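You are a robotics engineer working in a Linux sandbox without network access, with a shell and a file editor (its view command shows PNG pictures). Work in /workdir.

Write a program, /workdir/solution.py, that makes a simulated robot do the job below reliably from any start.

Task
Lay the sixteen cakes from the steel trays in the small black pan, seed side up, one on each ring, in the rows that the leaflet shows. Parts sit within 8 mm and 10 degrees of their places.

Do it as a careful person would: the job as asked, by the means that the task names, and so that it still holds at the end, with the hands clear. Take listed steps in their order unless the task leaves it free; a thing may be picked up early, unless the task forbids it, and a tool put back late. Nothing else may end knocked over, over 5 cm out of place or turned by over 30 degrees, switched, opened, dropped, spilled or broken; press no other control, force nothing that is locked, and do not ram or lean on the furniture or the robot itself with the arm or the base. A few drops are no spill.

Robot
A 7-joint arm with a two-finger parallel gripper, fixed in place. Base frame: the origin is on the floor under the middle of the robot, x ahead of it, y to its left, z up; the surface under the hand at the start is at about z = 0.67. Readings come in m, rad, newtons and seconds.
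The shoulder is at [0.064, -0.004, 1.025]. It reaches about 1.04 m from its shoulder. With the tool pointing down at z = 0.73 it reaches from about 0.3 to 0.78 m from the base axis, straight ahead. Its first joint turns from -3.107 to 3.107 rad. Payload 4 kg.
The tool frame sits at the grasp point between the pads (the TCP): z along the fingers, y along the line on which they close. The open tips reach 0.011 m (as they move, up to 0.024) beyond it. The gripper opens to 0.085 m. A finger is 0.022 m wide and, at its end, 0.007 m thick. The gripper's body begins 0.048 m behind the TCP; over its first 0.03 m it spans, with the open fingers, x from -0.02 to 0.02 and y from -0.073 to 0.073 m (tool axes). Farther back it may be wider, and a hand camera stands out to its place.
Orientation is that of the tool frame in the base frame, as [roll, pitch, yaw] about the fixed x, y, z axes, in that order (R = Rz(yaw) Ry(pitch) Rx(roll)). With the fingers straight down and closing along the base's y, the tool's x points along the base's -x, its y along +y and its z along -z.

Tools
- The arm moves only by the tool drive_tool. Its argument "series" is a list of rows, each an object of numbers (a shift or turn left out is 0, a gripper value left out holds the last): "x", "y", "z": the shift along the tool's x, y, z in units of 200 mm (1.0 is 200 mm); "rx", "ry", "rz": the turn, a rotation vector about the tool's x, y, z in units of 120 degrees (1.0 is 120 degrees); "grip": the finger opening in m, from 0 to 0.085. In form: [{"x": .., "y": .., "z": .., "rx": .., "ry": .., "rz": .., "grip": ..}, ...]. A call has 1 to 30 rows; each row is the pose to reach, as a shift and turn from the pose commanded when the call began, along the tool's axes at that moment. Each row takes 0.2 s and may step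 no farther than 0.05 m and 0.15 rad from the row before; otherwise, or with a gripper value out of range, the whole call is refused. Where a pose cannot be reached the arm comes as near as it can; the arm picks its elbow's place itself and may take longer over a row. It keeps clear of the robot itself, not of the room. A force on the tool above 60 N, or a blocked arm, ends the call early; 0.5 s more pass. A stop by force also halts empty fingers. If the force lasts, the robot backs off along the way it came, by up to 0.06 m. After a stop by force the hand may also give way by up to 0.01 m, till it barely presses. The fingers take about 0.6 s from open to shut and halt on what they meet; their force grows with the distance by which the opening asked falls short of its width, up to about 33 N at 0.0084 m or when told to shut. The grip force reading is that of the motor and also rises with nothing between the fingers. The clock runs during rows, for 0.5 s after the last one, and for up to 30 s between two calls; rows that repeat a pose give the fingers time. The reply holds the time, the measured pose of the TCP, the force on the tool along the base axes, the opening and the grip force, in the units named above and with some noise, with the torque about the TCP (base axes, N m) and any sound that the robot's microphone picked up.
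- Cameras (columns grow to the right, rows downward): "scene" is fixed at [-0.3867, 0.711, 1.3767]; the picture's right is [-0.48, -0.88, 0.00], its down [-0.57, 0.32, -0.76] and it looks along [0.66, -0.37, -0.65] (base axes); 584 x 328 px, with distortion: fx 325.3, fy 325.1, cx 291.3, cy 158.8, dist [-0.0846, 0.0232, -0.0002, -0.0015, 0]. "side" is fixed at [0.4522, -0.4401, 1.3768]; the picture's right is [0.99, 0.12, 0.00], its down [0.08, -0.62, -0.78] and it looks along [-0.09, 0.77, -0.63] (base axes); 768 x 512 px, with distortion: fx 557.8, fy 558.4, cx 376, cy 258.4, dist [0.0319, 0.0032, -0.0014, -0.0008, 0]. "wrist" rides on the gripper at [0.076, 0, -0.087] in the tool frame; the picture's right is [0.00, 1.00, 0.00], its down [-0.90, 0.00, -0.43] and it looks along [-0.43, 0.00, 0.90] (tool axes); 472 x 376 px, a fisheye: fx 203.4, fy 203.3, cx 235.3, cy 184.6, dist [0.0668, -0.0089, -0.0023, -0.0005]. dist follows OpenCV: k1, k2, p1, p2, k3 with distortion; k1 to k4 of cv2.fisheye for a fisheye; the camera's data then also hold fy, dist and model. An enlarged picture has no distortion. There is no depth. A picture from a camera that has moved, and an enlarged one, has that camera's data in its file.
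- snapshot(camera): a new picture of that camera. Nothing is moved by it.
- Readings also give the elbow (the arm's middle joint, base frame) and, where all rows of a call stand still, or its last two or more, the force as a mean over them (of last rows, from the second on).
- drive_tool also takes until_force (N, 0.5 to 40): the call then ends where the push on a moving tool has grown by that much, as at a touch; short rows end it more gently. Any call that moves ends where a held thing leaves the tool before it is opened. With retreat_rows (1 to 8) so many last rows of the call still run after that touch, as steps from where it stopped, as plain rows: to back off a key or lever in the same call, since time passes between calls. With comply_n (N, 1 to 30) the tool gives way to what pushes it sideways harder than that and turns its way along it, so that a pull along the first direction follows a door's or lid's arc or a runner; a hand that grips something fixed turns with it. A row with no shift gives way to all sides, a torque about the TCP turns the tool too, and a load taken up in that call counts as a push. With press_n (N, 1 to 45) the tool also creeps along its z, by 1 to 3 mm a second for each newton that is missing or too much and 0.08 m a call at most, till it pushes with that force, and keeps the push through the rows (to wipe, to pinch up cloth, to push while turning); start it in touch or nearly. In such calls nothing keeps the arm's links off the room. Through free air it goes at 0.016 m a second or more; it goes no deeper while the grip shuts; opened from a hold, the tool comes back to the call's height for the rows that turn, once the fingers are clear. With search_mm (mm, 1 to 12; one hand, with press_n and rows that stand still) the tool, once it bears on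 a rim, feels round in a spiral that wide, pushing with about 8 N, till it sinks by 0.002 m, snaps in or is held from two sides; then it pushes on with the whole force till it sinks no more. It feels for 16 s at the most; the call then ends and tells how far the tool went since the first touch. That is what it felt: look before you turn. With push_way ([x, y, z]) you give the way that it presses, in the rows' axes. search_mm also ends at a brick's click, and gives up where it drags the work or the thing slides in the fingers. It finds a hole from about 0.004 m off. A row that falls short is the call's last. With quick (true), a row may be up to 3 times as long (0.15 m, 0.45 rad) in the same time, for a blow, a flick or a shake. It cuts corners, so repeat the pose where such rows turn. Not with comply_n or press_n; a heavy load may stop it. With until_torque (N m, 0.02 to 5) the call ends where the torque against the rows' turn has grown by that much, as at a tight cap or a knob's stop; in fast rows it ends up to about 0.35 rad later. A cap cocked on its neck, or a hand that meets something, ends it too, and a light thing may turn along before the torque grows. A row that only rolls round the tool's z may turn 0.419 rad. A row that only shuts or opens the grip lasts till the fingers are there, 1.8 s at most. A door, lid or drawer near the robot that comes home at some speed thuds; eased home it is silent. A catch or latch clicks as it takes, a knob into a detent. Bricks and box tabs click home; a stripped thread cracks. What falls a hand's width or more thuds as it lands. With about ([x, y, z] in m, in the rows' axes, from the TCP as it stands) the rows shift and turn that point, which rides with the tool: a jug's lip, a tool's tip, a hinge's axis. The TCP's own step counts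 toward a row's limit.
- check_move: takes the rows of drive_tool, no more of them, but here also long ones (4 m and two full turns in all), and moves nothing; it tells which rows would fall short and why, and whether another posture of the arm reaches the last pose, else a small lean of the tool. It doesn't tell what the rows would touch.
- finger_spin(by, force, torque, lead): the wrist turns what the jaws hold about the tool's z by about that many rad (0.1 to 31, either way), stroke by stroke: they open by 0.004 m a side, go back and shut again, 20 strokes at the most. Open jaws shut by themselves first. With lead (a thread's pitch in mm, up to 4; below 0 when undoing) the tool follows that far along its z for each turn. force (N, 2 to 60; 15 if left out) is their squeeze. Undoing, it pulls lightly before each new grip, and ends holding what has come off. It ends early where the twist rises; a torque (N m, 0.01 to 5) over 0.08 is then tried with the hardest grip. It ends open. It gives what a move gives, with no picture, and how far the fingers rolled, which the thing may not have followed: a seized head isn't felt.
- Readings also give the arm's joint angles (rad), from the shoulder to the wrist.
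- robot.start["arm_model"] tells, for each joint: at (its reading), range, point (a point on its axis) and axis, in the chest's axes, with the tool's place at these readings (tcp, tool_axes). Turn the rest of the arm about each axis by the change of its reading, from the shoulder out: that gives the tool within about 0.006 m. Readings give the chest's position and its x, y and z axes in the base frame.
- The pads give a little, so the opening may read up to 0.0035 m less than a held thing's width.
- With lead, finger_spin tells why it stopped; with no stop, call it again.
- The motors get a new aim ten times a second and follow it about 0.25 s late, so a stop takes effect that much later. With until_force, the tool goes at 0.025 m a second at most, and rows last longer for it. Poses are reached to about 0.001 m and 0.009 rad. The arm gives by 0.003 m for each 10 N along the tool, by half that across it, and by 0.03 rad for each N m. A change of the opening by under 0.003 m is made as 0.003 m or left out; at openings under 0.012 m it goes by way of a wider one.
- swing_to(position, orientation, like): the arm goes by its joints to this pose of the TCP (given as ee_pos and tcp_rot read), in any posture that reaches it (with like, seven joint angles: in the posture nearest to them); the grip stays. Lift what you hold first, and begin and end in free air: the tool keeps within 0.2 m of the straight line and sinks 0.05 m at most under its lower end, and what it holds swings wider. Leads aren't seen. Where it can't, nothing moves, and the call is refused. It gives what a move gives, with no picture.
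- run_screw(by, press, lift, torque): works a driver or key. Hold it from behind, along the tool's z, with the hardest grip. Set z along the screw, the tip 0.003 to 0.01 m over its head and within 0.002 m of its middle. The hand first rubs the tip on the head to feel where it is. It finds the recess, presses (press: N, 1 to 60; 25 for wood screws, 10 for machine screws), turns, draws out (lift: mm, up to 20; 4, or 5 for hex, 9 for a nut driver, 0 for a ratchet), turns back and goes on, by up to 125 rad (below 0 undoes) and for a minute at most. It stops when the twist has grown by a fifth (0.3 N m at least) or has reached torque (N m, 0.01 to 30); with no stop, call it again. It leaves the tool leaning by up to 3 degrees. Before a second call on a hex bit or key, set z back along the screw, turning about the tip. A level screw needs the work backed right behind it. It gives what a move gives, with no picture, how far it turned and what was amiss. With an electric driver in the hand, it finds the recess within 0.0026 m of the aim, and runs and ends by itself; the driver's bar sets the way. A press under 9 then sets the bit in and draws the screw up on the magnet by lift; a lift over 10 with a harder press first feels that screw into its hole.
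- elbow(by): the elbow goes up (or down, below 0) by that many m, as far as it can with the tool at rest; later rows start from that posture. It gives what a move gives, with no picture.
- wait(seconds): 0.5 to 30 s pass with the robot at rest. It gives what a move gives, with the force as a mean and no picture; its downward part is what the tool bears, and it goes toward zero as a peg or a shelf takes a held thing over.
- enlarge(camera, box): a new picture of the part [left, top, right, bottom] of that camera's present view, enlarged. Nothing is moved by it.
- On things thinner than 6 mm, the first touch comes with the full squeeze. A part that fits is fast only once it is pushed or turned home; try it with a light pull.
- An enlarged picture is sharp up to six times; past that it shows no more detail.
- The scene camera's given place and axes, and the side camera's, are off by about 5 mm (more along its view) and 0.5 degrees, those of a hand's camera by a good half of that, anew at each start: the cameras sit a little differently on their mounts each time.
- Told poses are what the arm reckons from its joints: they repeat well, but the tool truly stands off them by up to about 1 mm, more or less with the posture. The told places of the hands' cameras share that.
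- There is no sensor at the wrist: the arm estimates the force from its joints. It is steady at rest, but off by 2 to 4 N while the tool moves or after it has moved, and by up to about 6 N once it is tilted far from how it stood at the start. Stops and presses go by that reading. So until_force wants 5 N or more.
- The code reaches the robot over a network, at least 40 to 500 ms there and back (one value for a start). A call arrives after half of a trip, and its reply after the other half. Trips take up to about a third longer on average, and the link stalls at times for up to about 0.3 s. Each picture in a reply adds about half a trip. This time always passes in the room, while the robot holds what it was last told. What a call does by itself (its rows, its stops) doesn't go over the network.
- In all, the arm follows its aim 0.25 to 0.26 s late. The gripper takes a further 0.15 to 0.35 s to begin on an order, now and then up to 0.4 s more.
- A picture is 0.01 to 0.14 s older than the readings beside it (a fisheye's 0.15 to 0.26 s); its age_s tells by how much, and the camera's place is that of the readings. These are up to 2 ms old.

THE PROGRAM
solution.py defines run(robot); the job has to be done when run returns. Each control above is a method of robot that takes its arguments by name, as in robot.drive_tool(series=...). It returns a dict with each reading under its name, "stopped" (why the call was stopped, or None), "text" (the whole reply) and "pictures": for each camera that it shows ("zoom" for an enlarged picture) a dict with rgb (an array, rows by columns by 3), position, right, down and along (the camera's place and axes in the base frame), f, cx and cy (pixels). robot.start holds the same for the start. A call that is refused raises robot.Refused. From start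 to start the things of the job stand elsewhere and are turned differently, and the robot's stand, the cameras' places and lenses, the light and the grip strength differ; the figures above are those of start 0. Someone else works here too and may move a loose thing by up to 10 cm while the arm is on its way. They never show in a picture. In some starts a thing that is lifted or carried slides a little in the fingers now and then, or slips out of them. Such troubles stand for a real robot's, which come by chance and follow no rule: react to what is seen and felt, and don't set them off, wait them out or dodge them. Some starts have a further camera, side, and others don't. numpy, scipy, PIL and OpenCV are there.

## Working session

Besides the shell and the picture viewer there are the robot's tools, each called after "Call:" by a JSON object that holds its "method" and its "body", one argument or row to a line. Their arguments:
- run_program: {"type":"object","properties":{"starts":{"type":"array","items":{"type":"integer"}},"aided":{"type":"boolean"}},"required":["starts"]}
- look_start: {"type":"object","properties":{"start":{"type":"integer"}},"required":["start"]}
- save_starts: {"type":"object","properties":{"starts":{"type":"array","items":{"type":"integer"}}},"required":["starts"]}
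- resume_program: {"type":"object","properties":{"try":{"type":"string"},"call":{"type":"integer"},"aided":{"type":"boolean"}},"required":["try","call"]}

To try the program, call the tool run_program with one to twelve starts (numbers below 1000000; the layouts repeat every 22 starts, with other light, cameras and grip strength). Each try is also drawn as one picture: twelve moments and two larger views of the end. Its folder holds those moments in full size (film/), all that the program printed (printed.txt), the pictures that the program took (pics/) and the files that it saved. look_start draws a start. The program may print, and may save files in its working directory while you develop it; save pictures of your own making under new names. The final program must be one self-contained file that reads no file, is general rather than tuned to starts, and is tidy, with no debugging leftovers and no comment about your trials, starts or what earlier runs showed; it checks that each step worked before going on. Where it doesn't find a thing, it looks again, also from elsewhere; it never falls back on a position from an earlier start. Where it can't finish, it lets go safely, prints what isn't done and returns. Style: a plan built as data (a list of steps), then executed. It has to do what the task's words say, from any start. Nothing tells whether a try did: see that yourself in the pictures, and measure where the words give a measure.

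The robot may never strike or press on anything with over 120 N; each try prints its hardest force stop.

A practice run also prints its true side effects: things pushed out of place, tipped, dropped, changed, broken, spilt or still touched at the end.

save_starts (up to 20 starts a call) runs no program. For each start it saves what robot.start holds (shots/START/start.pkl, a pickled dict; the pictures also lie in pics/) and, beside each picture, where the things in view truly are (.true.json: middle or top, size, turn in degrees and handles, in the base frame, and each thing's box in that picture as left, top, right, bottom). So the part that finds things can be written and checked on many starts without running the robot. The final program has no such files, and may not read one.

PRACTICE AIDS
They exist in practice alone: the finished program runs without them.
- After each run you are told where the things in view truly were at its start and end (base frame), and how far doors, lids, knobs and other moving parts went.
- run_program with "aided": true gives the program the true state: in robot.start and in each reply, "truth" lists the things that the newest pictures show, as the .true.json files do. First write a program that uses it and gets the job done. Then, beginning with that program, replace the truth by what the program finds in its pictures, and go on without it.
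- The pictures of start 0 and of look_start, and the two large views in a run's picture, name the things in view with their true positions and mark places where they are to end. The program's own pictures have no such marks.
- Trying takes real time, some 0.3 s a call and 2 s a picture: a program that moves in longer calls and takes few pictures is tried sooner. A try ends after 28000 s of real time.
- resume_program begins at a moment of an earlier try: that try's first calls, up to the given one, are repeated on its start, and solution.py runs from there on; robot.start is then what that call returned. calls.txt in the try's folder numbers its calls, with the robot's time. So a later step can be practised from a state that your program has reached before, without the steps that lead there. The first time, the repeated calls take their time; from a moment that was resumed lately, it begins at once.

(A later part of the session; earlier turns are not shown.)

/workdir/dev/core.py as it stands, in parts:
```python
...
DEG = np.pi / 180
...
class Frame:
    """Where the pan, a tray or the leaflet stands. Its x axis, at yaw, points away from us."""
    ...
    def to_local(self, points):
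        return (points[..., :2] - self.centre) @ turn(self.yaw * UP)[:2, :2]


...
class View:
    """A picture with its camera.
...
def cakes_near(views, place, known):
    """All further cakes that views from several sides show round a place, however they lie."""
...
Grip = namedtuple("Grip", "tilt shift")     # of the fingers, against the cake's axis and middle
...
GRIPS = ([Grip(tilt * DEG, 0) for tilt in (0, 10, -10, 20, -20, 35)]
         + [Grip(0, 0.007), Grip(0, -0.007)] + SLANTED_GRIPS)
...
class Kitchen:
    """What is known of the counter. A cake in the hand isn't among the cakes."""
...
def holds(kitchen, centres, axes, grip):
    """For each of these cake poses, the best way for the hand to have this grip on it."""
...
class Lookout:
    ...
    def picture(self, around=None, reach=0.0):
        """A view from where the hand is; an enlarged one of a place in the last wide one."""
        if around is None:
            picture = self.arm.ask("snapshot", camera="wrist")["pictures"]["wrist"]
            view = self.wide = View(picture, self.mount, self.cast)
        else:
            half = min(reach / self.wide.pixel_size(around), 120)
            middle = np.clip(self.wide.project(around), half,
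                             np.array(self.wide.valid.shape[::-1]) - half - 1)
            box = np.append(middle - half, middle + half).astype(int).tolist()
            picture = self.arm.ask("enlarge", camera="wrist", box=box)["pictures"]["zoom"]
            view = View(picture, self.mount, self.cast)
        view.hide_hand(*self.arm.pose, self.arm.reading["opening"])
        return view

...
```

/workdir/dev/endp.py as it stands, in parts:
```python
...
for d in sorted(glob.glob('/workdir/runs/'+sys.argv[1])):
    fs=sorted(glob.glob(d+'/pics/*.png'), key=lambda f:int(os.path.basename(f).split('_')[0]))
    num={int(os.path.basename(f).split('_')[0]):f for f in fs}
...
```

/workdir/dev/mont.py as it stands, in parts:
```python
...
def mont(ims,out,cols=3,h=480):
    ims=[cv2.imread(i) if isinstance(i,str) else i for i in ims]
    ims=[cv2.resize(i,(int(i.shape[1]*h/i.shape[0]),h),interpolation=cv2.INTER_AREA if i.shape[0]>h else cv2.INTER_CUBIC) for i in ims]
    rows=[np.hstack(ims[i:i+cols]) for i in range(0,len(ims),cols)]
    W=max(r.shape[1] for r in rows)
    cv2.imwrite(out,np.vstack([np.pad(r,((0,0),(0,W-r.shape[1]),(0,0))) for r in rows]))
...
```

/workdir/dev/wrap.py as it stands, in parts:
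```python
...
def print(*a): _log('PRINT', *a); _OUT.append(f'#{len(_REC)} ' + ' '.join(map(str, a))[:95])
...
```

```bash
cd /workdir && cat dev/mont.py dev/ed.py dev/build.sh; cat runs/032_start143/pics/671_zoom.json | head -c 900; echo; awk '$2>330 && $2<620' runs/032_start143/calls.txt | awk '{printf "%s:%s:%s ", $1,$2,substr($4,1,3)}'; echo; cat dev/rp.py; cat dev/wrap.py
```

```text
import sys, cv2, numpy as np
def mont(ims,out,cols=3,h=480):
    ims=[cv2.imread(i) if isinstance(i,str) else i for i in ims]
    ims=[cv2.resize(i,(int(i.shape[1]*h/i.shape[0]),h),interpolation=cv2.INTER_AREA if i.shape[0]>h else cv2.INTER_CUBIC) for i in ims]
    rows=[np.hstack(ims[i:i+cols]) for i in range(0,len(ims),cols)]
    W=max(r.shape[1] for r in rows)
    cv2.imwrite(out,np.vstack([np.pad(r,((0,0),(0,W-r.shape[1]),(0,0))) for r in rows]))
if __name__=='__main__':
    mont(sys.argv[4:],sys.argv[1],int(sys.argv[2]),int(sys.argv[3]))
def sub(f,*pairs):
    p=f'/workdir/src/{f}.py'; s=open(p).read()
    for a,b in zip(pairs[::2],pairs[1::2]):
        if isinstance(a,tuple):
            i=s.index(a[0]); j=s.index(a[1],i) if a[1] else len(s); s=s[:i]+b+s[j:]
        else:
            assert s.count(a)==1,(f,s.count(a),a); s=s.replace(a,b)
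    open(p,'w').write(s)
#!/bin/sh
# build.sh [dev]
cd /workdir && cat src/*.py > dev/core.py && cp dev/core.py solution.py
[ "$1" = dev ] && cat dev/wrap.py >> solution.py
[ -n "$2" ] && cat $2 >> solution.py
python3 -c "import solution" && wc -l solution.py
{"position": [0.3074, 0.5304, 1.0079], "right": [0.9075, -0.4201, -0.0007], "down": [-0.4182, -0.9035, 0.093], "along": [-0.0397, -0.084, -0.9956], "f": 736.4, "cx": 241.4, "cy": 414.6, "age_s": 0.205}
199:331.8:dri 200:332.9:dri 201:335.9:dri 202:337.6:dri 203:344.2:dri 204:347.8:dri 205:347.8:sna 206:350.6:dri 207:351.8:dri 208:353.5:dri 209:353.6:sna 210:357.5:dri 211:357.6:sna 212:360.3:dri 213:361.6:dri 214:363.0:dri 215:364.3:dri 216:365.6:dri 217:368.5:dri 218:370.3:dri 219:375.4:dri 220:375.5:sna 221:378.3:dri 222:379.4:dri 223:381.2:dri 224:381.2:sna 225:385.5:elb 226:387.2:dri 227:387.3:sna 228:390.9:dri 229:392.1:dri 230:395.1:dri 231:397.0:dri 232:403.6:dri 233:406.5:dri 234:406.6:sna 235:410.4:dri 236:411.5:dri 237:413.3:dri 238:413.3:sna 239:415.8:elb 240:422.4:dri 241:422.4:sna 242:425.7:dri 243:427.3:dri 244:428.0:dri 245:429.2:dri 246:430.5:dri 247:433.4:dri 248:435.4:dri 249:439.9:dri 250:440.0:sna 251:443.8:dri 252:445.0:dri 253:446.9:dri 254:447.0:sna 255:449.5:elb 256:454.0:dri 257:454.1:sna 258:457.7:dri 259:458.9:dri 260:461.8:dri 261:463.8:dri 262:463.8:sna 263:468.5:dri 264:468.5:sna 265:471.1:dri 266:471.2:sna 267:472.9:dri 268:474.0:dri 269:475.8:dri 270:475.9:sna 271:478.7:elb 272:485.2:dri 273:485.3:sna 274:488.5:dri 275:490.0:dri 276:490.5:dri 277:491.8:dri 278:493.0:dri 279:496.0:dri 280:497.4:dri 281:497.5:sna 282:498.7:dri 283:500.1:dri 284:505.5:dri 285:505.6:sna 286:508.2:dri 287:508.3:sna 288:508.4:enl 289:508.5:enl 290:508.6:enl 291:508.7:enl 292:511.4:dri 293:511.4:sna 294:511.7:enl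 295:511.8:enl 296:516.3:dri 297:516.3:sna 298:516.5:enl 299:516.6:enl 300:536.7:dri 301:536.8:sna 302:536.9:enl 303:538.8:elb 304:541.2:dri 305:541.2:sna 306:541.3:enl 307:543.8:dri 308:543.9:sna 309:544.0:enl 310:548.0:elb 311:552.1:dri 312:552.2:sna 313:555.9:dri 314:557.2:dri 315:560.2:dri 316:562.1:dri 317:564.0:elb 318:567.4:dri 319:567.4:sna 320:571.2:dri 321:572.4:dri 322:574.3:dri 323:574.4:sna 324:578.0:dri 325:578.1:sna 326:581.8:dri 327:584.2:dri 328:585.5:dri 329:586.8:dri 330:589.7:dri 331:591.7:dri 332:594.6:dri 333:594.7:sna 334:598.4:dri 335:599.6:dri 336:601.5:dri 337:601.6:sna 338:606.7:dri 339:606.8:sna 340:610.4:dri 341:611.7:dri 342:614.7:dri 343:616.6:dri 
"""replay helpers: python3 dev/rp.py RUN n1 n2 ... -> v/a.png"""
import sys,pickle,re,glob; sys.path.insert(0,'/workdir/dev')
from core import *
import core
from mont import mont
np.set_printoptions(suppress=True,linewidth=200,precision=3)
class Run:
    def __init__(s,name):
        s.dir=glob.glob(f'/workdir/runs/{name}')[0]; d=pickle.load(open(s.dir+'/rec.pkl','rb')); s.calls=[None]+d['calls']; s.start=d['start']; s.log=open(s.dir+'/log.txt').read()
        m=re.findall(r'fit_mount (\(.*\))',s.log); m=eval(m[-1]) if m else ([0]*3,[0]*3); s.mount=np.r_[np.array(m[0])/1e3,np.array(m[1])*DEG]
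        s.pics=[n for n,c in enumerate(s.calls) if c and c.get('reply',{}).get('pictures')]
        s.cast=None; s.cast=s.view(s.pics[2]).cast
    def reading(s,n):
        while 'ee_pos' not in s.calls[n].get('reply',{}): n-=1
        return s.calls[n]['reply']
    def pose(s,n):
        r=s.reading(n); return Pose(np.array(r['ee_pos']),Rotation.from_euler('xyz',r['tcp_rot']).as_matrix())
    def view(s,n):
        v=View(list(s.calls[n]['reply']['pictures'].values())[0],s.mount,s.cast); v.hide_hand(*s.pose(n),s.reading(n)['opening']); return v
    def truth(s,n): return s.calls[n]['reply'].get('truth') or []
    def draw(s,n,cakes=(),k=2):
        v=s.view(n); im=cv2.resize(v.picture['rgb'][...,::-1].copy(),None,fx=k,fy=k,interpolation=cv2.INTER_CUBIC)
        for c,a in cakes:
            for p in v.project(outline(v,np.array(c)[None],unit(np.array(a,float))[None])[0][0]): cv2.circle(im,tuple(np.round((p+.5)*k-.5).astype(int).tolist()),1,(255,0,255),-1)
        cv2.putText(im,str(n),(8,34),0,1.1,(0,255,0),2); return im
    def fits(s,n):
        t=re.search(r'^#%d .*\n((?:[^#].*\n)*)'%n,s.log,re.M).group(1)
        return [(np.array(eval(x)[0])/1e3,eval(x)[3]) for x in re.findall(r'fit_resting (\(.*\))',t)]
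if __name__=='__main__':
    r=Run(sys.argv[1]); ns=list(map(int,sys.argv[2:])); mont([r.draw(n,r.fits(n)) for n in ns],'/workdir/v/a.png',3 if len(ns)!=4 else 2,400 if len(ns)>4 or len(ns)==3 else 520)
def kitchen_of(r,upto=None):
    log=r.log if upto is None else r.log[:r.log.index('\n#%d '%upto)]
    w='fit_tray' if 'fit_tray' in log else 'seek_tray'
    def fr(n,i=-1):
        x=eval(re.findall(n+r' (\(.*\))',log)[i]); return Frame(np.array(x[0])/1e3,float(x[1 if len(x)<4 else 3])*DEG)
    return Kitchen(pan=fr('fit_pan'),trays={1:fr(w,-2),-1:fr(w)},leaflet=fr('read_rows'),rows=['red','black','golden','golden'])


# ======== development recorder
import pickle as _pk, sys as _sys, time as _time, traceback as _tb, builtins as _bi
_run = run
_LOG = []; _REC = []
def _log(*a): _LOG.append(' '.join(str(x) for x in a))
def print(*a): _log('PRINT', *a); _OUT.append(f'#{len(_REC)} ' + ' '.join(map(str, a))[:95])
_OUT = []; _CAP = 800; _DEPTH = []
class _Rec:
    def __init__(s, r): s._r = r; s.start = r.start; s.Refused = r.Refused
    def __getattr__(s, n):
        f = getattr(s._r, n)
        def g(**k):
            if len(_REC) > _CAP: raise RuntimeError('cap')
            try: rep = f(**k)
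            except s.Refused as e:
                _REC.append(dict(name=n, args=k, refused=str(e))); _log('#%d' % len(_REC), n, 'REFUSED', e); raise
            d = {a: b for a, b in rep.items() if a != 'pictures'}; d['pictures'] = {c: dict(p) for c, p in (rep.get('pictures') or {}).items()}
            _REC.append(dict(name=n, args=k, reply=d))
            if 'ee_pos' in rep: _log('#%d' % len(_REC), n, len(k.get('series', ())), 't', rep['clock'], rep['ee_pos'], 'F', rep['ft_force'], 'o', rep['opening'], 'gf', rep['grasp_force'], 'q', np.round(rep['joint angles'], 2).tolist(), rep['stopped'] or '', rep.get('sound', ''))
            else: _log('#%d' % len(_REC), n)
            return rep
        return g
def _spy(name, show):
    f = globals()[name]
    def g(*a, **k):
        t = _time.process_time(); _DEPTH.append(name)
        try: r = f(*a, **k)
        finally: _DEPTH.pop()
        if not _DEPTH: _log('   ', name, show(r, *a), '%.1fs' % (_time.process_time() - t))
        return r
    globals()[name] = g
_mm = lambda v: np.round(np.asarray(v) * 1e3, 1).tolist()
_spy('fit_resting', lambda r, v, near, *a: (_mm(r[0]), 'moved', _mm(r[0] - near), np.round(r[1], 2).tolist(), 'match %.2f' % r[2]))
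_spy('fit_held', lambda r, v, c, R, o: (_mm((r[0].centre - c.centre) @ R), '%.1f deg' % (angle_between(r[0].axis, c.axis) / DEG), '%.2f' % r[1]))
_spy('fit_pan', lambda r, v, p: r and (_mm(r.centre), 'moved', _mm(r.centre - p.centre), '%.2f' % (r.yaw / DEG)))
_spy('seek_pan', lambda r, *a: (_mm(r[0].centre), '%.1f' % (r[0].yaw / DEG), '%.2f' % r[1]))
_spy('seek_tray', lambda r, *a: r and (_mm(r.centre), '%.1f' % (r.yaw / DEG)))
_spy('fit_tray', lambda r, v, t: (_mm(r.centre), '%.1f' % (r.yaw / DEG), _mm(r.centre - t.centre)))
_spy('read_rows', lambda r, *a: r and (_mm(r[0].centre), '%.1f' % (r[0].yaw / DEG), r[1]))
_spy('fit_mount', lambda r, *a: r is not None and (_mm(r[:3]), np.round(r[3:] / DEG, 2).tolist()))
_spy('face_marks', lambda r, v, c, a: r and (np.round(r, 4).tolist(), 'px %.2f' % (v.pixel_size(c) * 1e3)))
_spy('cakes_near', lambda r, *a: [(_mm(c.centre), np.round(c.axis, 2).tolist()) for c in r])
_spy('plan_move', lambda r, *a: r and [('%.1f' % h.cost, _mm(h.centre), 'tilt %.0f' % (np.arcsin(h.rotation[2, 0]) / DEG), 'rel %.0f' % (wrap(np.arctan2(h.rotation[1, 0], h.rotation[0, 0]) - azimuth(h.centre)) / DEG), h.opening) for h in r])
_spy('plan_slide', lambda r, k, c: (_mm(c.centre), r and ('%.1f' % r[0].cost, _mm(r[0].offset), 'tilt %.0f' % (np.arcsin(r[0].rotation[2, 0]) / DEG), _mm(r[1]))))
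_spy('make_plan', lambda r, k: (len(k.cakes), [(s.action, s.cake.face, s.ring) for s in r]))
_spy('resting_cakes', lambda r, *a: ' '.join('%d,%d:%.2f' % (*(c.centre[:2] * 1e3), m) for c, m in r.items() if m > .27))
def run(robot):
    _LOG.clear(); _REC.clear(); _OUT.clear(); t = _time.process_time()
    try: _run(_Rec(robot))
    except Exception: _log(_tb.format_exc()); _OUT.append(_tb.format_exc()[-300:])
    st = {a: b for a, b in robot.start.items() if a != 'pictures'}
    _pk.dump(dict(start=st, calls=_REC), open('rec.pkl', 'wb'))
    open('log.txt', 'w').write('\n'.join(_LOG) + '\n')
    _bi.print('\n'.join(_OUT)[-1200:], '| calls', len(_REC), 'cpu %.0f' % (_time.process_time() - t))
```

```bash
cd /workdir && cat > dev/pc.py <<'E'
"""pictures of a plain run by call number: python3 dev/pc.py RUN n.. -> v/a.png"""
import sys,glob,json,cv2,os; sys.path.insert(0,'/workdir/dev')
from mont import mont
def pics(run):
    d=glob.glob(f'/workdir/runs/{run}')[0]
    calls=[int(l.split()[0]) for l in open(d+'/calls.txt') if l.split()[-1] in('snapshot','enlarge')]
    fs=sorted((f for f in glob.glob(d+'/pics/*.png') if not os.path.basename(f).startswith('000')),key=lambda f:int(os.path.basename(f).split('_')[0]))
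    return calls,fs
if __name__=='__main__':
    calls,fs=pics(sys.argv[1]); print(len(calls),len(fs)); m=dict(zip(calls,fs)); ims=[]
    for n in map(int,sys.argv[2:]):
        im=cv2.resize(cv2.imread(m[n]),None,fx=2,fy=2,interpolation=cv2.INTER_CUBIC); cv2.putText(im,str(n),(8,44),0,1.5,(0,255,0),3); ims.append(im); print(n,json.load(open(m[n][:-3]+'json'))['position'])
    mont(ims,'/workdir/v/a.png',3,400)
E
python3 dev/pc.py 032_start143 250 254 257 262 264 266 270 273 281
```

```text
260 260
250 [0.2372, 0.5005, 0.8826]
254 [0.2384, 0.5003, 0.8802]
257 [0.8072, 0.1409, 0.8799]
262 [0.8071, 0.1415, 0.8828]
264 [0.6588, 0.1945, 0.8024]
266 [0.6585, 0.1953, 0.7509]
270 [0.6586, 0.1947, 0.79]
273 [0.7108, -0.056, 0.7895]
281 [0.6902, -0.054, 0.7984]
```

View /workdir/v/a.png

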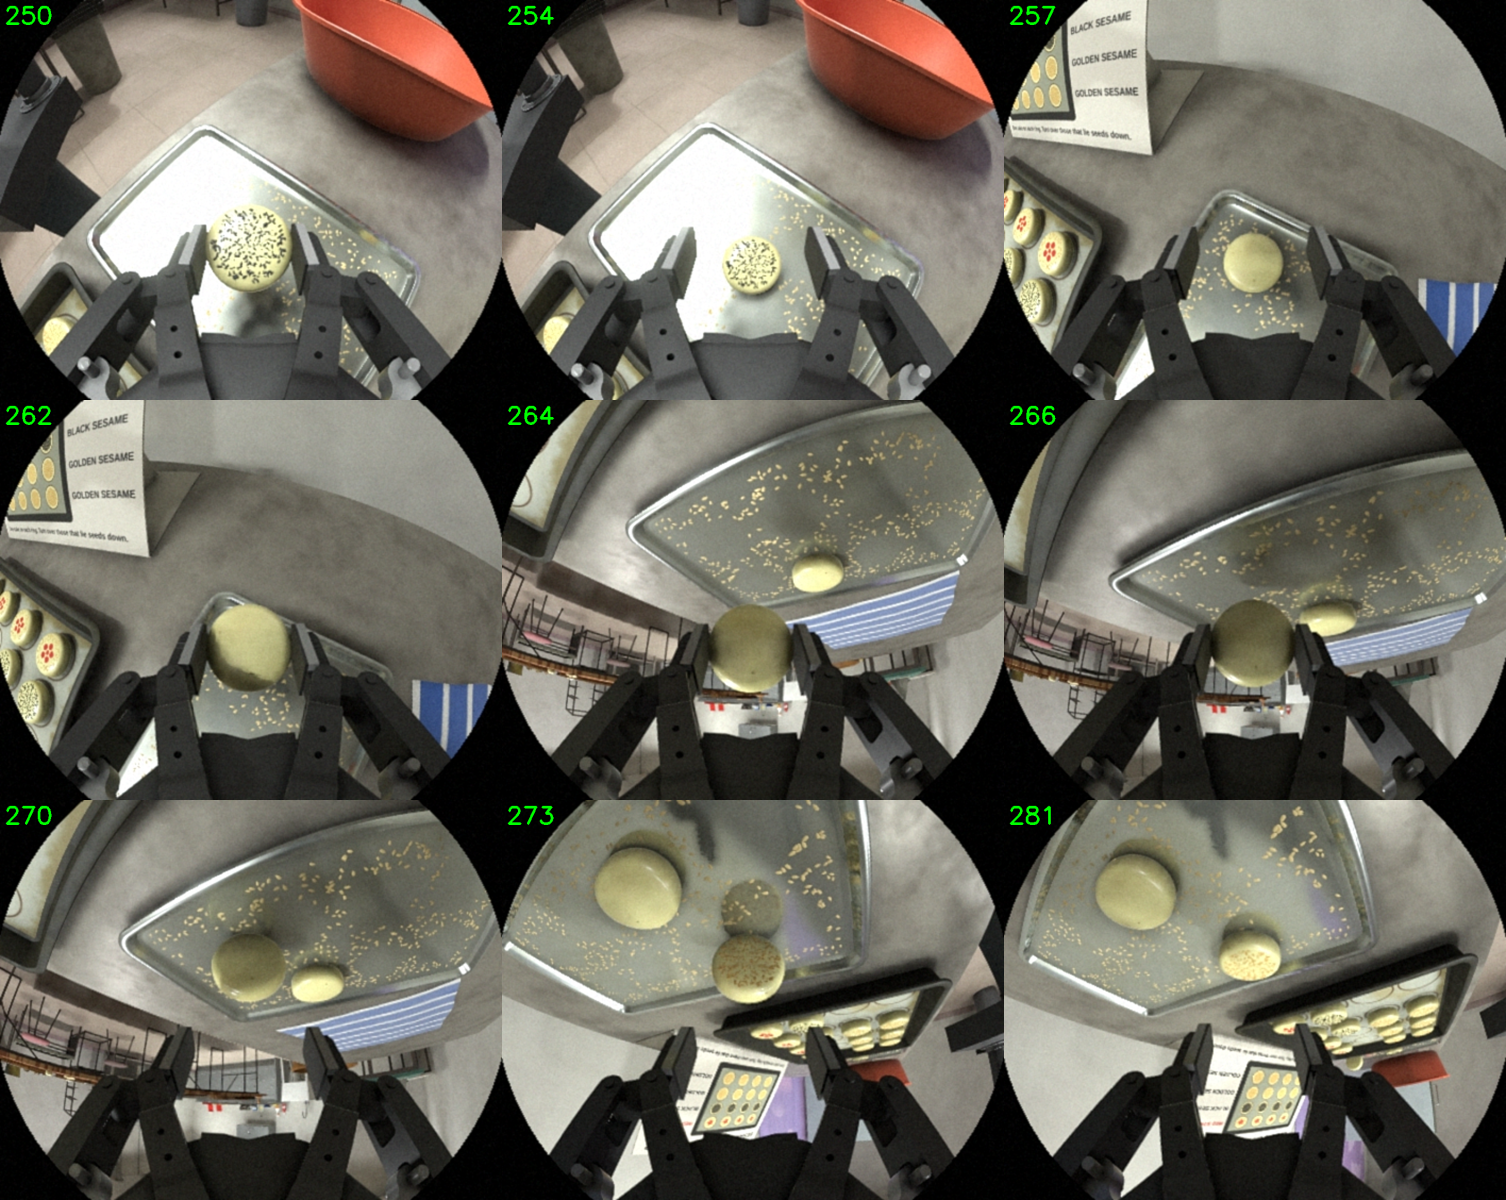

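```bash
cd /workdir && awk '$2>190 && $2<332' runs/032_start143/calls.txt | awk '{printf "%s:%s:%s ", $1,$2,substr($4,1,3)}'; python3 dev/pc.py 032_start143 205 209 211 220 224 227 234 238 241
```

```text
121:194.8:dri 122:194.9:sna 123:197.6:dri 124:198.7:dri 125:201.7:dri 126:203.5:dri 127:209.2:dri 128:209.3:sna 129:212.1:dri 130:213.3:dri 131:215.0:dri 132:215.1:sna 133:218.5:dri 134:218.5:sna 135:221.3:dri 136:222.6:dri 137:223.4:dri 138:224.6:dri 139:225.8:dri 140:228.7:dri 141:230.5:dri 142:233.1:dri 143:233.1:sna 144:236.0:dri 145:237.1:dri 146:238.9:dri 147:238.9:sna 148:241.7:dri 149:241.8:sna 150:244.5:dri 151:245.6:dri 152:248.6:dri 153:250.3:dri 154:252.9:dri 155:252.9:sna 156:255.8:dri 157:257.0:dri 158:258.7:dri 159:258.8:sna 160:261.8:dri 161:261.8:sna 162:264.6:dri 163:265.7:dri 164:268.7:dri 165:270.4:dri 166:273.0:dri 167:273.1:sna 168:275.9:dri 169:277.1:dri 170:278.8:dri 171:278.9:sna 172:282.7:dri 173:282.7:sna 174:285.4:dri 175:286.4:dri 176:289.4:dri 177:291.1:dri 178:294.3:dri 179:294.3:sna 180:297.2:dri 181:298.3:dri 182:300.1:dri 183:300.1:sna 184:303.4:dri 185:303.5:sna 186:306.2:dri 187:307.8:dri 188:310.8:dri 189:312.5:dri 190:315.5:dri 191:315.5:sna 192:318.4:dri 193:319.5:dri 194:321.3:dri 195:321.4:sna 196:328.0:dri 197:329.0:dri 198:329.1:sna 199:331.8:dri 260 260
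205 [0.5708, 0.3302, 0.7741]
209 [0.5712, 0.3307, 0.7716]
211 [0.1938, 0.514, 0.7707]
220 [0.3395, 0.521, 0.864]
224 [0.3406, 0.5203, 0.8787]
227 [0.218, 0.5425, 0.8811]
234 [0.3595, 0.4165, 0.7944]
238 [0.3599, 0.4159, 0.7829]
241 [0.1646, 0.588, 0.7896]
```

View /workdir/v/a.png

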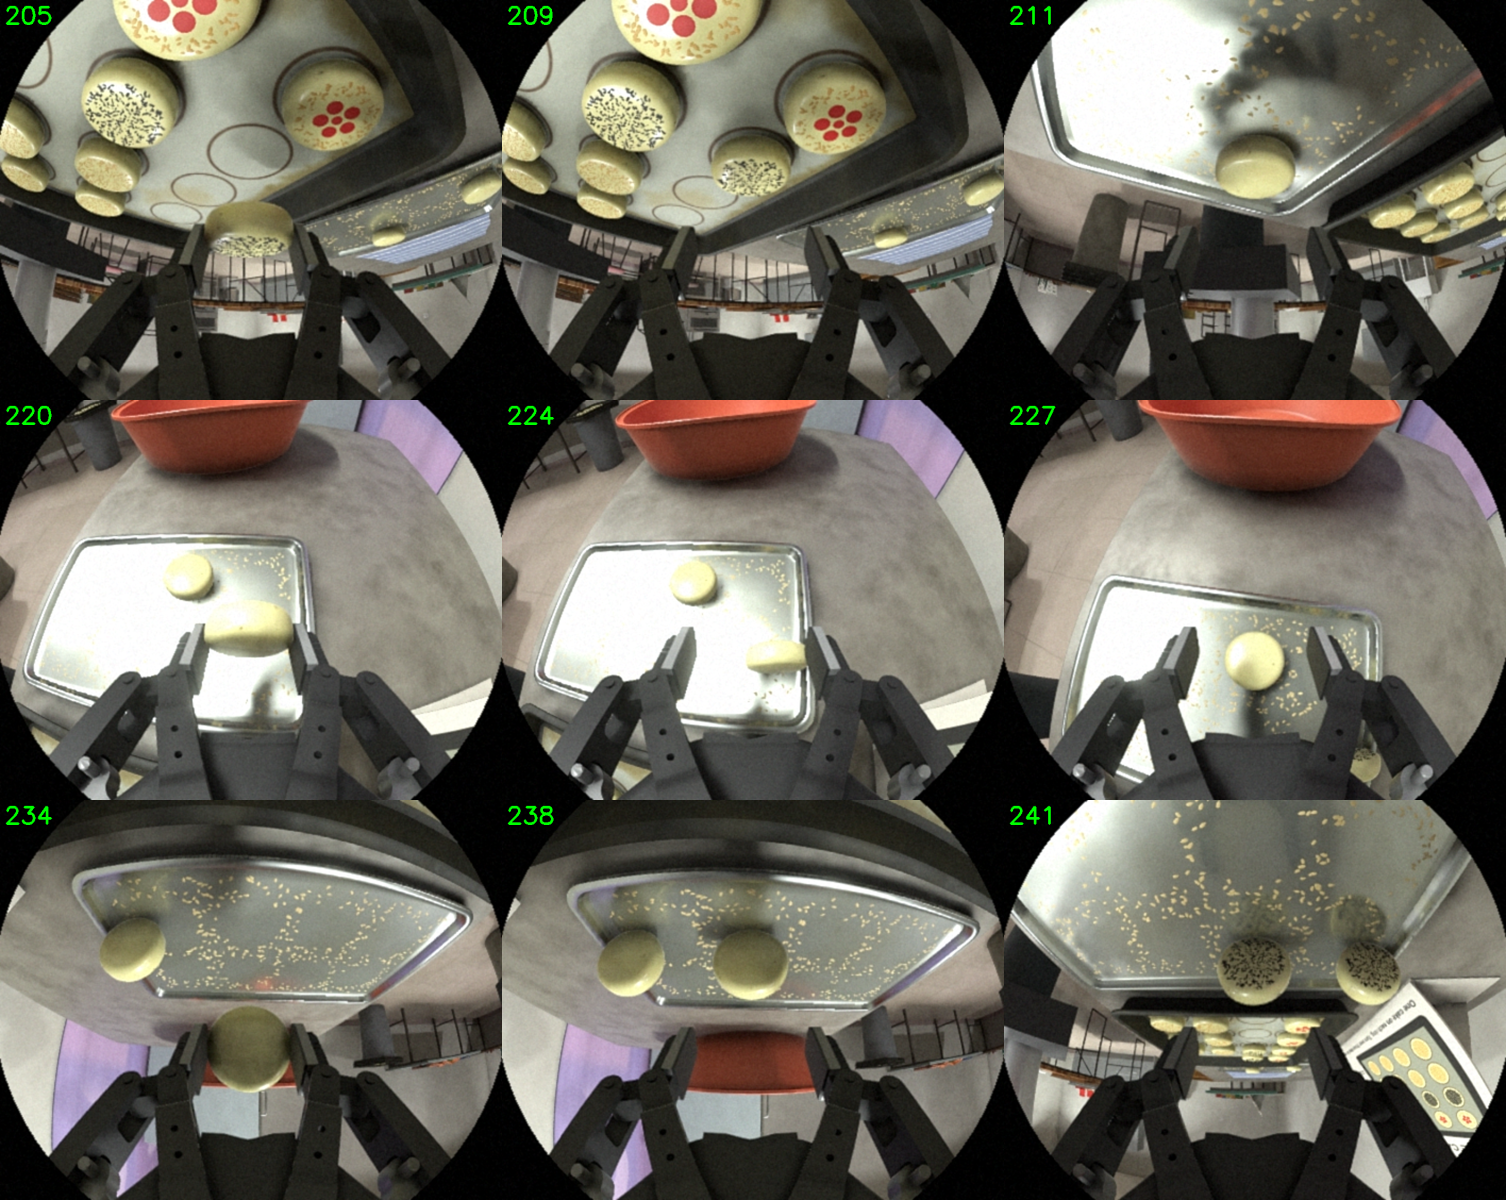

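```bash
cd /workdir && cat dev/mk_k.py; cat dev/jobsim.py; cat dev/roll.py; cat dev/x7.py; nproc
```

```text
from rp import *
import os
from multiprocessing import Pool
def one(d):
    r=Run(os.path.basename(d))
    n0=int(re.findall(r'^#(\d+)',r.log[:r.log.index('make_plan')],re.M)[-1])
    k=kitchen_of(r,n0+1); ns=[n for n in r.pics if n<=n0]; z=[n for n in ns if r.calls[n]['name']=='enlarge'][0]
    views=[r.view(n) for n in ns if n>=z-1]; L=Lookout(None,k); L.hide_leaflet(views)
    cakes=list(resting_cakes(views,[UP]))[:16]
    fr=lambda f:(f.centre,f.yaw)
    return d[-3:],dict(pan=fr(k.pan),leaflet=fr(k.leaflet),trays={s:fr(t) for s,t in k.trays.items()},cakes=[(c.centre,read_best_face(views,c)) for c in cakes],q=r.start['joint angles'])
with Pool(2) as P: K=dict(P.map(one,sorted(glob.glob('/workdir/runs/02[03]_*'))))
pickle.dump(K,open('kitchens.pkl','wb'))
for n,k in K.items(): print(n,''.join((f or '?')[0] for _,f in k['cakes']),'%.2f'%max(azimuth(c) for c,_ in k['cakes']),end=' | ')
"""whole job with ideal perception and the min-norm elbow: jobsim.py [turn] [names]"""
import sys,pickle,inspect,time; sys.path.insert(0,'/workdir/dev')
import core, ikm
from core import *
from multiprocessing import Pool
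np.set_printoptions(suppress=True,linewidth=200,precision=2)
KS=pickle.load(open('/workdir/dev/kitchens.pkl','rb'))
def gap(q):
    a=min(2.2-q[0],np.pi/2); along,across,er=.209*np.cos(a),.209*np.sin(a),UPPER_ARM*np.sin(q[1])
    return min(across-.065,np.hypot(max(er-along,0),across)-.108)
class Fake:
    class Refused(Exception): pass
    def __init__(s,q,seed): s.q=np.array(q); s.o=.085; s.log=[]; s.t=0; s.rnd=np.random.default_rng(seed); s.start=s.reply(); s.zmin=9
    def reply(s):
        p,R,_=ikm.fk(s.q); return {'ee_pos':p,'tcp_rot':Rotation.from_matrix(R).as_euler('xyz'),'joint angles':s.q.copy(),'opening':s.o,'grasp_force':2,'stopped':None}
    def drive_tool(s,series,**k):
        p,R,_=ikm.fk(s.q); g=[]
        for r in series:
            s.o=r.get('grip',s.o); P,RR=p+R@[r['x'],r['y'],r['z']]*.2,R@turn(np.array([r['rx'],r['ry'],r['rz']])*120*DEG)
            s.q=ikm.step(s.q,P,RR,np.ones(7),.002); g.append(gap(s.q)); s.t+=.2; s.zmin=min(s.zmin,1.025+UPPER_ARM*np.cos(s.q[1]))
        f=sys._getframe(); names=[]
        while f: names.append(f.f_code.co_name); f=f.f_back
        s.t+=.6; s.log.append((min(g),g[-1],'/'.join(n for n in names[::-1] if n in('calibrate','read_leaflet','find_pan','find_tray','examine','swing_up','lay_on_ring','stand_on_edge','set_down_flat','pick_up','put_down','hover')),s.q.copy())); return s.reply()
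    def elbow(s,by):
        p,R,_=ikm.fk(s.q); az=posture(p[None],R[None])[0][0,0]; off=lambda q:UPPER_ARM*np.sin(q[1])*np.sin(q[0]-az); want=s.rnd.uniform(.025,.055)
        for _ in range(200):
            if abs(off(s.q))<want: break
            n=np.linalg.svd(ikm.fk(s.q)[2])[2][-1]*.04; s.q=ikm.step(min((s.q+n,s.q-n),key=lambda q:abs(q[2])),p,R,np.ones(7),0)
        s.t+=2; return s.reply()
    def swing_to(s,position,orientation,like):
        s.q=np.array(like)
        for _ in range(3): s.q=ikm.step(s.q,np.array(position),Rotation.from_euler('xyz',orientation).as_matrix(),np.ones(7),0)
        return s.reply()
class NoView:
    cast=0; origin=np.zeros(3)
    def without(s,c): return s
def one(a):
    name,rot,seed=a; d=KS[name]; T=turn(rot*UP); F=lambda f:Frame(T[:2,:2]@f[0],f[1]+rot)
    pan,leaf,trays=F(d['pan']),F(d['leaflet']),{s:F(t) for s,t in d['trays'].items()}; cakes=[Cake(T@c,UP,f) for c,f in d['cakes']]
    need=['red']*4+['black']*4+['golden']*8
    for c in cakes:
        if c.face!='plain': need.remove(c.face)
    np.random.default_rng(seed).shuffle(need)
    def find_cakes(s,views,attempt):
        for c in cakes:
            if c.face is None and c.flat: c.face=need.pop()
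        s.kitchen.cakes=list(cakes)
        if EXAMINE: 
            for c in cakes: s.examine(c.centre,[])
    Lookout.picture=lambda *a:NoView(); Lookout.find_cakes=find_cakes; core.cakes_near=lambda *a:[]
    core.seek_pan=lambda *a:(pan,1); core.fit_pan=lambda *a:pan; core.fit_mount=lambda *a:np.zeros(6); core.read_rows=lambda *a:(leaf,['red','black','golden','golden'])
    core.seek_tray=lambda v,p,s:trays[s]; core.fit_tray=lambda v,t:t; core.fit_resting=lambda v,c,a,s:(c,a,1); core.fit_held=lambda v,c,*a:(c,1); core.likely_places=lambda *a:[]
    out=[]; core.print=lambda s:out.append(s[:60]); r=Fake(d['q'],seed); moves=[]
    def pm(*a):
        m=plan_move(*a); moves.append(m); return m
    core.plan_move=pm; t=time.process_time(); core.run(r)
    return name,r.log,out,r.t,r.zmin,[m and [(h.cost,h.centre,h.rotation,h.opening) for h in m] for m in moves],time.process_time()-t
EXAMINE=False
if __name__=='__main__':
    rot=float(sys.argv[1]); seed=int(sys.argv[2]); names=sys.argv[3:] or list(KS)
    with Pool(2) as P: res=P.map(one,[(n,rot,seed) for n in names])
    pickle.dump(res,open('jobsim.pkl','wb'))
    for name,log,out,t,z,moves,cpu in res:
        by={}
        for g,e,w,q in log:
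            if g<.025 and g<by.get(w,(9,))[0] and ('hover' in w or '/' not in w): by[w]=(g,e)
        print(name,'t %.0f cpu %.0f z %.2f'%(t,cpu,z),'min %.0f'%(1e3*min(l[0] for l in log)),' '.join('%s:%.0f/%.0f'%(w.replace('/hover','').replace('_',''),g*1e3,e*1e3) for w,(g,e) in by.items()),[o for o in out if not o.startswith('Done')][:2] or '')
from rp import *
for g in ('020*','023*','031*'):
    rolls=[]; hi=[]; held=[]
    for d in sorted(glob.glob('/workdir/runs/'+g)):
        for x in re.findall(r'fit_resting (\(.*\))',open(d+'/log.txt').read()):
            x=eval(x)
            if abs(x[3][2])<.1: rolls.append(np.linalg.norm(x[2]))
        C=pickle.load(open(d+'/rec.pkl','rb'))['calls']
        for n,c in enumerate(C):
            r=c.get('reply',{})
            if r.get('grasp_force',0)>6: hi.append((r['grasp_force'],round(r['opening']*1e3,1),round(1e3*(c['args'].get('series',[{}])[-1].get('grip',0)),1),bool(r['stopped'])))
            if r.get('opening',1)<.053: held.append(r['opening'])
    print(g,'rolls',np.sort(rolls)[::-1][:8].round(0),'least opening',np.sort(held)[:4],'n gf>6',len(hi),sorted(hi)[::-1][:6])

def _mess(cook, rnd, kinds):
    k = cook.kitchen; arm = cook.arm; used = []
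    for kind in kinds:
        loose = [c for c in k.cakes if not k.in_pan(c) and all(apart(c.centre[:2], u[:2]) > 0.085 for u in used)]
        if not loose: break
        cake = loose[rnd.integers(len(loose))]
        for _ in range(80):
            dish, wall = (k.pan, PAN_WALL) if kind == 'pan' else (k.trays[rnd.choice([1, -1])], TRAY_WALL)
            at = dish.to_world((wall.floor_half - CAKE_RADIUS - 0.001) * rnd.choice([1, -1], 2))
            if all(apart(at[:2], c.centre[:2]) > 0.056 for c in k.without(cake).cakes): break
        else: continue
        far = apart(at[:2], SHOULDER[:2])
        grip = Grip((0 if far < .68 else 20 if far < .75 else 40) * DEG, 0)
        hold = holds(k.without(cake), cake.centre[None], UP[None], grip)[0]
        if not np.isfinite(hold.cost): continue
        try:
            cook.pick_up(cake, hold); R = tool_rotation(azimuth(at), grip.tilt)
            cook.loaded(cook.hover, Pose(at - R @ cook.load.centre, R))
            cook.loaded(arm.lower, Pose(at_height(at, wall.top + 0.012) - R @ cook.load.centre, R))
            arm.release(arm.aim, 0.066); used.append(at); cook.load = None
            k.cakes.append(Cake(at_height(at, 0.69), UP))
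            cook.rise()
        except Trouble as t: print('mess', t); cook.let_go()


_real = _run
def _run(robot):
    cook = Cook(robot); k = cook.kitchen; lk = cook.lookout; lk.survey(0)
    cook.execute([s for s in make_plan(k) if s.action == 'lay_on_ring'][:9])
    rnd = np.random.default_rng(int(abs(k.pan.centre[0]) * 1e5))
    _mess(cook, rnd, ['tray', 'tray', 'pan', 'tray', 'tray'])
    robot.start = cook.arm.reading; print('mess made'); _real(robot)
2
```

```bash
cd /workdir && cat src/c_cake.py
```

```text
# ---------------------------------------------------------------- seeing the cakes

def outline(view, centres, axes):
    """Points on the outlines that cakes in these poses show, and the outward directions there."""
    centres, axes = centres[:, None], axes[:, None]
    distance = np.linalg.norm(centres - view.origin, axis=-1, keepdims=True)
    sight = (centres - view.origin) / distance
    across = unit(np.cross(axes + 1e-5, sight))
    angle = (np.arange(40)[:, None] + 0.5) * np.pi / 20
    flatness = 0.25 + 0.75 * np.abs(dot(axes, sight))
    outward = sideways = unit(np.cos(angle) * flatness * across
                              + np.sin(angle) * np.cross(sight, across))
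    for _ in range(2):
        sine = np.minimum(cake_extent(dot(outward, axes)) / distance, 0.9)
        outward = sideways * np.sqrt(1 - sine ** 2) - sight * sine
    cosine = dot(outward, axes)
    points = (centres + (CAKE_RADIUS - CAKE_ROUNDING) * unit(outward - cosine * axes)
              + (CAKE_HALF - CAKE_ROUNDING) * np.clip(cosine / 0.1, -1, 1) * axes
              + CAKE_ROUNDING * outward)
    return points, outward


def outline_match(views, centres, axes, slack=0.0):
    """How well the pictures bear out cakes in these poses (0 to 1), edges within slack counting."""
    total, weight = 0.0, 0.0
    for view in views:
        points, outward = outline(view, centres, axes)
        offset = outward * max(slack, 0.001, 1.1 * view.pixel_size(centres.mean(0)))
        (inner, outer, deep), light, seen = view.sample(
            np.stack([points - offset, points + offset, points - offset - 0.0035 * outward]),
            view.yellow, view.light)
        edge = np.tanh((inner - outer) / 0.25 + np.abs(light[0] - light[1]) / 0.6)
        seen = seen.all(0)
        total = total + (edge * np.clip(np.minimum(inner, deep) / 0.15, 0, 1) * seen).mean(1)
        weight = weight + seen.mean(1)
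    return (total + 0.03) / (weight + 0.15)


def rough_match(views, centres, axes):
    """The outline match for any number of poses that may be a few millimetres off."""
    return np.concatenate([outline_match(views, centres[k:k + 4000], axes[k:k + 4000], 0.003)
                           for k in range(0, len(centres), 4000)] + [[]])


def fit_pose(views, pose_of, spread, tries=100, reluctance=0.0):
    """The best of the cake poses pose_of(parameters): its centre, its axis and its match."""
    def score(trials, scale):
        slack = min(0.004, 0.6 * spread[0] * scale)
        return (outline_match(views, *pose_of(trials), slack)
                - reluctance * np.linalg.norm(trials / spread, axis=1))

    best, match = search(score, np.array(spread), tries)
    centres, axes = pose_of(best[None])
    return centres[0], axes[0], match


def fit_resting(views, near, axis=UP, spread=0.005):
    """Fit a cake that keeps its height and its slant, but may have slid or swivelled."""
    def pose_of(p):
        return near + at_height(p, 0), Rotation.from_rotvec(p[:, 2:] * UP).apply(axis)

    return fit_pose(views, pose_of, [spread, spread, 0.08], tries=200)


def fit_free(views, near, axis, freedom=1.0):
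    """Fit a cake in any pose near this one."""
    sideways = turn(lean(axis))[:, :2].T

    def pose_of(p):
        centres, axes = near + p[:, :3], unit(axis + p[:, 3:] @ sideways)
        centres[:, 2] = np.maximum(centres[:, 2], COUNTER_Z + cake_extent(axes[:, 2]))
        return centres, axes

    return fit_pose(views, pose_of, freedom * np.array([0.004, 0.004, 0.004, 0.2, 0.2]), 300)


def fit_held(view, cake, rotation, opening):
    """Fit a cake that may have slid or pivoted between the fingers, which squeeze it narrower."""
    def pose_of(p):
        return (cake.centre + p[:, :2] @ rotation[:, [0, 2]].T,
                Rotation.from_rotvec(p[:, 2:] * rotation[:, 1]).apply(cake.axis))

    squeezed = copy.copy(view)
    squeezed.axes = view.axes * (opening / (2 * CAKE_RADIUS), 1, 1)
    centre, axis, match = fit_pose([squeezed], pose_of, [0.004, 0.004, 0.15], 400, reluctance=0.04)
    return Cake(centre, axis), match


def likely_places(view, centre, reach, axis=UP):
    """Where the view shows something like the outline of a cake that rests with this axis."""
    grid = plane_grid(centre, reach, 0.004, FLOOR_Z + cake_extent(axis[2]))
    yellow, seen = view.sample(grid, view.yellow)
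    tried = seen & (ndimage.maximum_filter(ndimage.median_filter(yellow, 3), 11) > 0.1)
    match = np.zeros(tried.shape)
    match[tried] = rough_match([view], grid[tried], np.tile(axis, (tried.sum(), 1)))
    return grid[(match > 0.27) & (match == ndimage.maximum_filter(match, 11))]


def resting_cakes(views, axes):
    """Cakes that may rest with one of these axes, and their matches; the best first, none twice."""
    fits = []
    for overview, axis in product(views, axes):
        for place in likely_places(overview, *overview.footprint(), axis):
            view = min(views, key=lambda v: v.pixel_size(place) + (v.share_seen(place, axis) < 0.8))
            fits.append(fit_resting([view], place, axis))
    cakes = {}
    for centre, axis, match in sorted(fits, key=lambda fit: -fit[2]):
        if match > 0.2 and all(apart(centre, cake.centre) > 0.025 for cake in cakes):
            cakes[Cake(centre, axis)] = match
    return cakes


def possible_poses(views, place):
    """Coarse cake poses of every slant round a place, where the views all show cake."""
    grid = np.concatenate([plane_grid(place, 0.044, 0.004, z).reshape(-1, 3)
                           for z in np.arange(COUNTER_Z + CAKE_HALF, COUNTER_Z + 0.048, 0.0035)])
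    for view in views:
        smooth = cv2.GaussianBlur(np.minimum(np.maximum(view.yellow, view.red - 0.2), 0.3), (0, 0),
                                  0.004 / view.pixel_size(place))
        if len(grid):
            yellow, seen = view.sample(grid[None], smooth)
            grid = grid[(yellow[0] > 0.1) | ~seen[0]]
    slants = np.array([UP] + [np.cos(s * DEG) * UP + np.sin(s * DEG) * level(h * DEG)
                              for s in (22, 45, 68, 90)
                              for h in range(0, 180 if s == 90 else 360, 45 if s == 22 else 20)])
    centres, axes = np.repeat(grid, len(slants), 0), np.tile(slants, (len(grid), 1))
    lowest = centres[:, 2] - cake_extent(axes[:, 2])
    borne = lowest < np.where(axes[:, 2] > 0.9, PAN_WALL.top, FLOOR_Z + 0.004)
    return tuple(part[borne & (lowest > COUNTER_Z - 0.002)] for part in (centres, axes))


def cakes_near(views, place, known):
    """All further cakes that views from several sides show round a place, however they lie."""
    centres, axes = possible_poses(views, place)
    found = []
    while True:
        free = ~overlaps(centres, axes, known + found)
        centres, axes = centres[free], axes[free]
        rest = [view.without(known + found) for view in views]
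        match = rough_match(rest, centres, axes)
        order = np.argsort(-match - 0.1 * (axes[:, 2] > 0.99))[:np.sum(match > 0.22)]
        best_of_each_slant = order[np.sort(np.unique(axes[order], axis=0, return_index=True)[1])]
        fits = [settled(rest, centres[k], axes[k]) for k in best_of_each_slant[:10]]
        fits = [(cake, best) for cake, best in fits if best > (0.48 if cake.flat else 0.54)
                and not overlaps(cake.centre[None], cake.axis[None], known + found)[0]]
        if not fits:
            return found
        found.append(max(fits, key=lambda fit: fit[1])[0])


def overlaps(centres, axes, cakes):
    """Whether cakes in these poses would reach deep into any of the given cakes."""
    result = np.zeros(len(centres), bool)
    for cake in cakes:
        near = np.flatnonzero(apart(centres, cake.centre) < 2 * CAKE_RADIUS)
        toward = cake.centre - centres[near]
        toward = unit(toward - dot(toward, axes[near]) * axes[near])
        for radius in (0, 0.01, CAKE_RADIUS - CAKE_ROUNDING):
            result[near] |= cake.distance(centres[near] + radius * toward) < 0.002
    return result


def settled(views, centre, axis):
    """The cake fitted from this pose, and its match. Plain resting poses are the likelier ones."""
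    for freedom in (1.0, 0.6):
        centre, axis, match = fit_free(views, centre, axis, freedom)
    fits = [(Cake(centre, axis * (1 if axis[2] >= 0 else -1)), match - 0.04)]
    other = (UP, 3 * CAKE_HALF) if abs(axis[2]) > 0.7 else (unit(at_height(axis, 0)), CAKE_RADIUS)
    for rest, height in ((UP, CAKE_HALF), other):
        place, way, match = fit_resting(views, at_height(centre, FLOOR_Z + height), rest, 0.004)
        fits.append((Cake(place, way), match))
    return max(fits, key=lambda fit: fit[1])


def face_marks(view, centre, axis):
    """Measures of the face on the side of this axis, or None where it doesn't show well."""
    pixel = view.pixel_size(centre)
    if pixel > 0.0009 or unit(view.origin - centre) @ axis < 0.45:
        return None
    face = plane_grid(np.zeros(2), 0.02, 0.00025, CAKE_HALF)
    *layers, seen = view.sample(centre + face @ turn(lean(axis)).T,
                                view.light, view.yellow, view.red)
    middle = np.linalg.norm(face[..., :2], axis=-1) < 0.016
    if seen[middle].mean() < 0.98:
        return None
    light, yellow, red = (cv2.GaussianBlur(layer, (0, 0), 2) for layer in layers)
    shade, tint = ((layer - cv2.GaussianBlur(layer, (0, 0), 7))[middle]
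                   for layer in (light, yellow))
    stamp = np.mean(red[middle] > np.percentile(red[middle], 25) + 0.3)
    return stamp, np.median(np.abs(shade)), np.median(np.abs(tint))


def read_face(view, centre, axis):
    """What a face shows: a red stamp, dark speckles, orange speckles or none."""
    marks = face_marks(view, centre, axis)
    if marks is None:
        return None
    stamp, shade, tint = marks
    if stamp > 0.1:
        return "red"
    if shade > 0.025 and shade > 2.6 * tint:
        return "black"
    return "golden" if tint > 0.011 else "plain"


def read_best_face(views, cake):
    """What the cake's face shows in the view that has it most squarely and sharply."""
    def sharpness(view):
        return unit(view.origin - cake.centre) @ cake.axis / view.pixel_size(cake.centre)

    faces = (read_face(view, cake.centre, cake.axis)
             for view in sorted(views, key=sharpness, reverse=True))
    return next(filter(None, faces), None)
```

```bash
cd /workdir/dev && cat > u1.py <<'E'
import sys,pickle,json,time; sys.path.insert(0,'/workdir/dev')
from core import *
import pc
np.set_printoptions(suppress=True,linewidth=200,precision=3)
KS=pickle.load(open('/workdir/dev/kitchens.pkl','rb'))
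def kit(name):
    d=KS[name]; return Kitchen(Frame(*d['pan']),Frame(*d['leaflet']),['red','black','golden','golden'],{s:Frame(*t) for s,t in d['trays'].items()})
if __name__=='__main__':
    k=kit('121'); print(np.array([c for c,_ in KS['121']['cakes']])[:16,:2].T)
    calls,fs=pc.pics('032_start143'); m=dict(zip(calls,fs))
    def V(n):
        p=json.load(open(m[n][:-3]+'json')); p['rgb']=cv2.imread(m[n])[...,::-1].copy(); return View(p,np.zeros(6),None)
    c=cakes_near([V(302),V(306),V(309)],np.array([.323,.565,.7]),[])[0]; print(c, k.trays[1].to_local(c.centre), k.trays[1].yaw/DEG, np.arctan2(c.axis[1],c.axis[0])/DEG)
    c.centre=np.array([.323,.565,.7]); print('true local',k.trays[1].to_local(c.centre))
    for s in (1,-1):
        for g in GRIPS+[Grip(t*DEG,0) for t in (60,70,80,90,-48,-60,-70,-80)]:
            h=holds(k,c.centre[None],s*c.axis[None],g)[0]
            print(s,round(g.tilt/DEG),g.shift,'%.1f'%h.cost,h.opening,h.offset) if np.isfinite(h.cost) or abs(g.tilt)>.6 else 0
E
python3 u1.py
```

```text
[[ 0.867  0.822  0.657  0.158  0.759  0.768  0.168  0.252  0.812  0.713  0.306  0.204  0.703  0.261  0.213  0.111]
 [ 0.105  0.169  0.048  0.507  0.027  0.128  0.402  0.605  0.067  0.087  0.551  0.555 -0.016  0.503  0.45   0.456]]
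Cake(centre=array([0.322, 0.564, 0.7  ]), axis=array([-0.756,  0.655,  0.   ]), face=None) [ 0.121 -0.039] 45.9 139.08435114891336
true local [ 0.123 -0.038]
1 35 0 inf None [-0.005  0.     0.016]
1 -35 0 inf None [0.005 0.    0.016]
1 48 0 inf None [-0.006  0.     0.016]
1 52 0 inf None [-0.006  0.     0.016]
1 60 0 8.7 0.059 [-0.005  0.     0.016]
1 70 0 4.4 0.066 [-0.005  0.     0.016]
1 80 0 2.6 0.066 [-0.004  0.     0.016]
1 90 0 1.4 0.066 [-0.004  0.     0.016]
1 -48 0 inf None [0.006 0.    0.016]
1 -60 0 9.4 0.059 [0.005 0.    0.016]
1 -70 0 5.0 0.066 [0.005 0.    0.016]
1 -80 0 3.0 0.066 [0.004 0.    0.016]
-1 35 0 inf None [-0.005  0.     0.016]
-1 -35 0 inf None [0.005 0.    0.016]
-1 48 0 inf None [-0.006  0.     0.016]
-1 52 0 inf None [-0.006  0.     0.016]
-1 60 0 8.6 0.059 [-0.005  0.     0.016]
-1 70 0 4.9 0.066 [-0.005  0.     0.016]
-1 80 0 2.9 0.066 [-0.004  0.     0.016]
-1 90 0 1.7 0.066 [-0.004  0.     0.016]
-1 -48 0 inf None [0.006 0.    0.016]
-1 -60 0 9.1 0.059 [0.005 0.    0.016]
-1 -70 0 5.1 0.066 [0.005 0.    0.016]
-1 -80 0 2.9 0.066 [0.004 0.    0.016]
```

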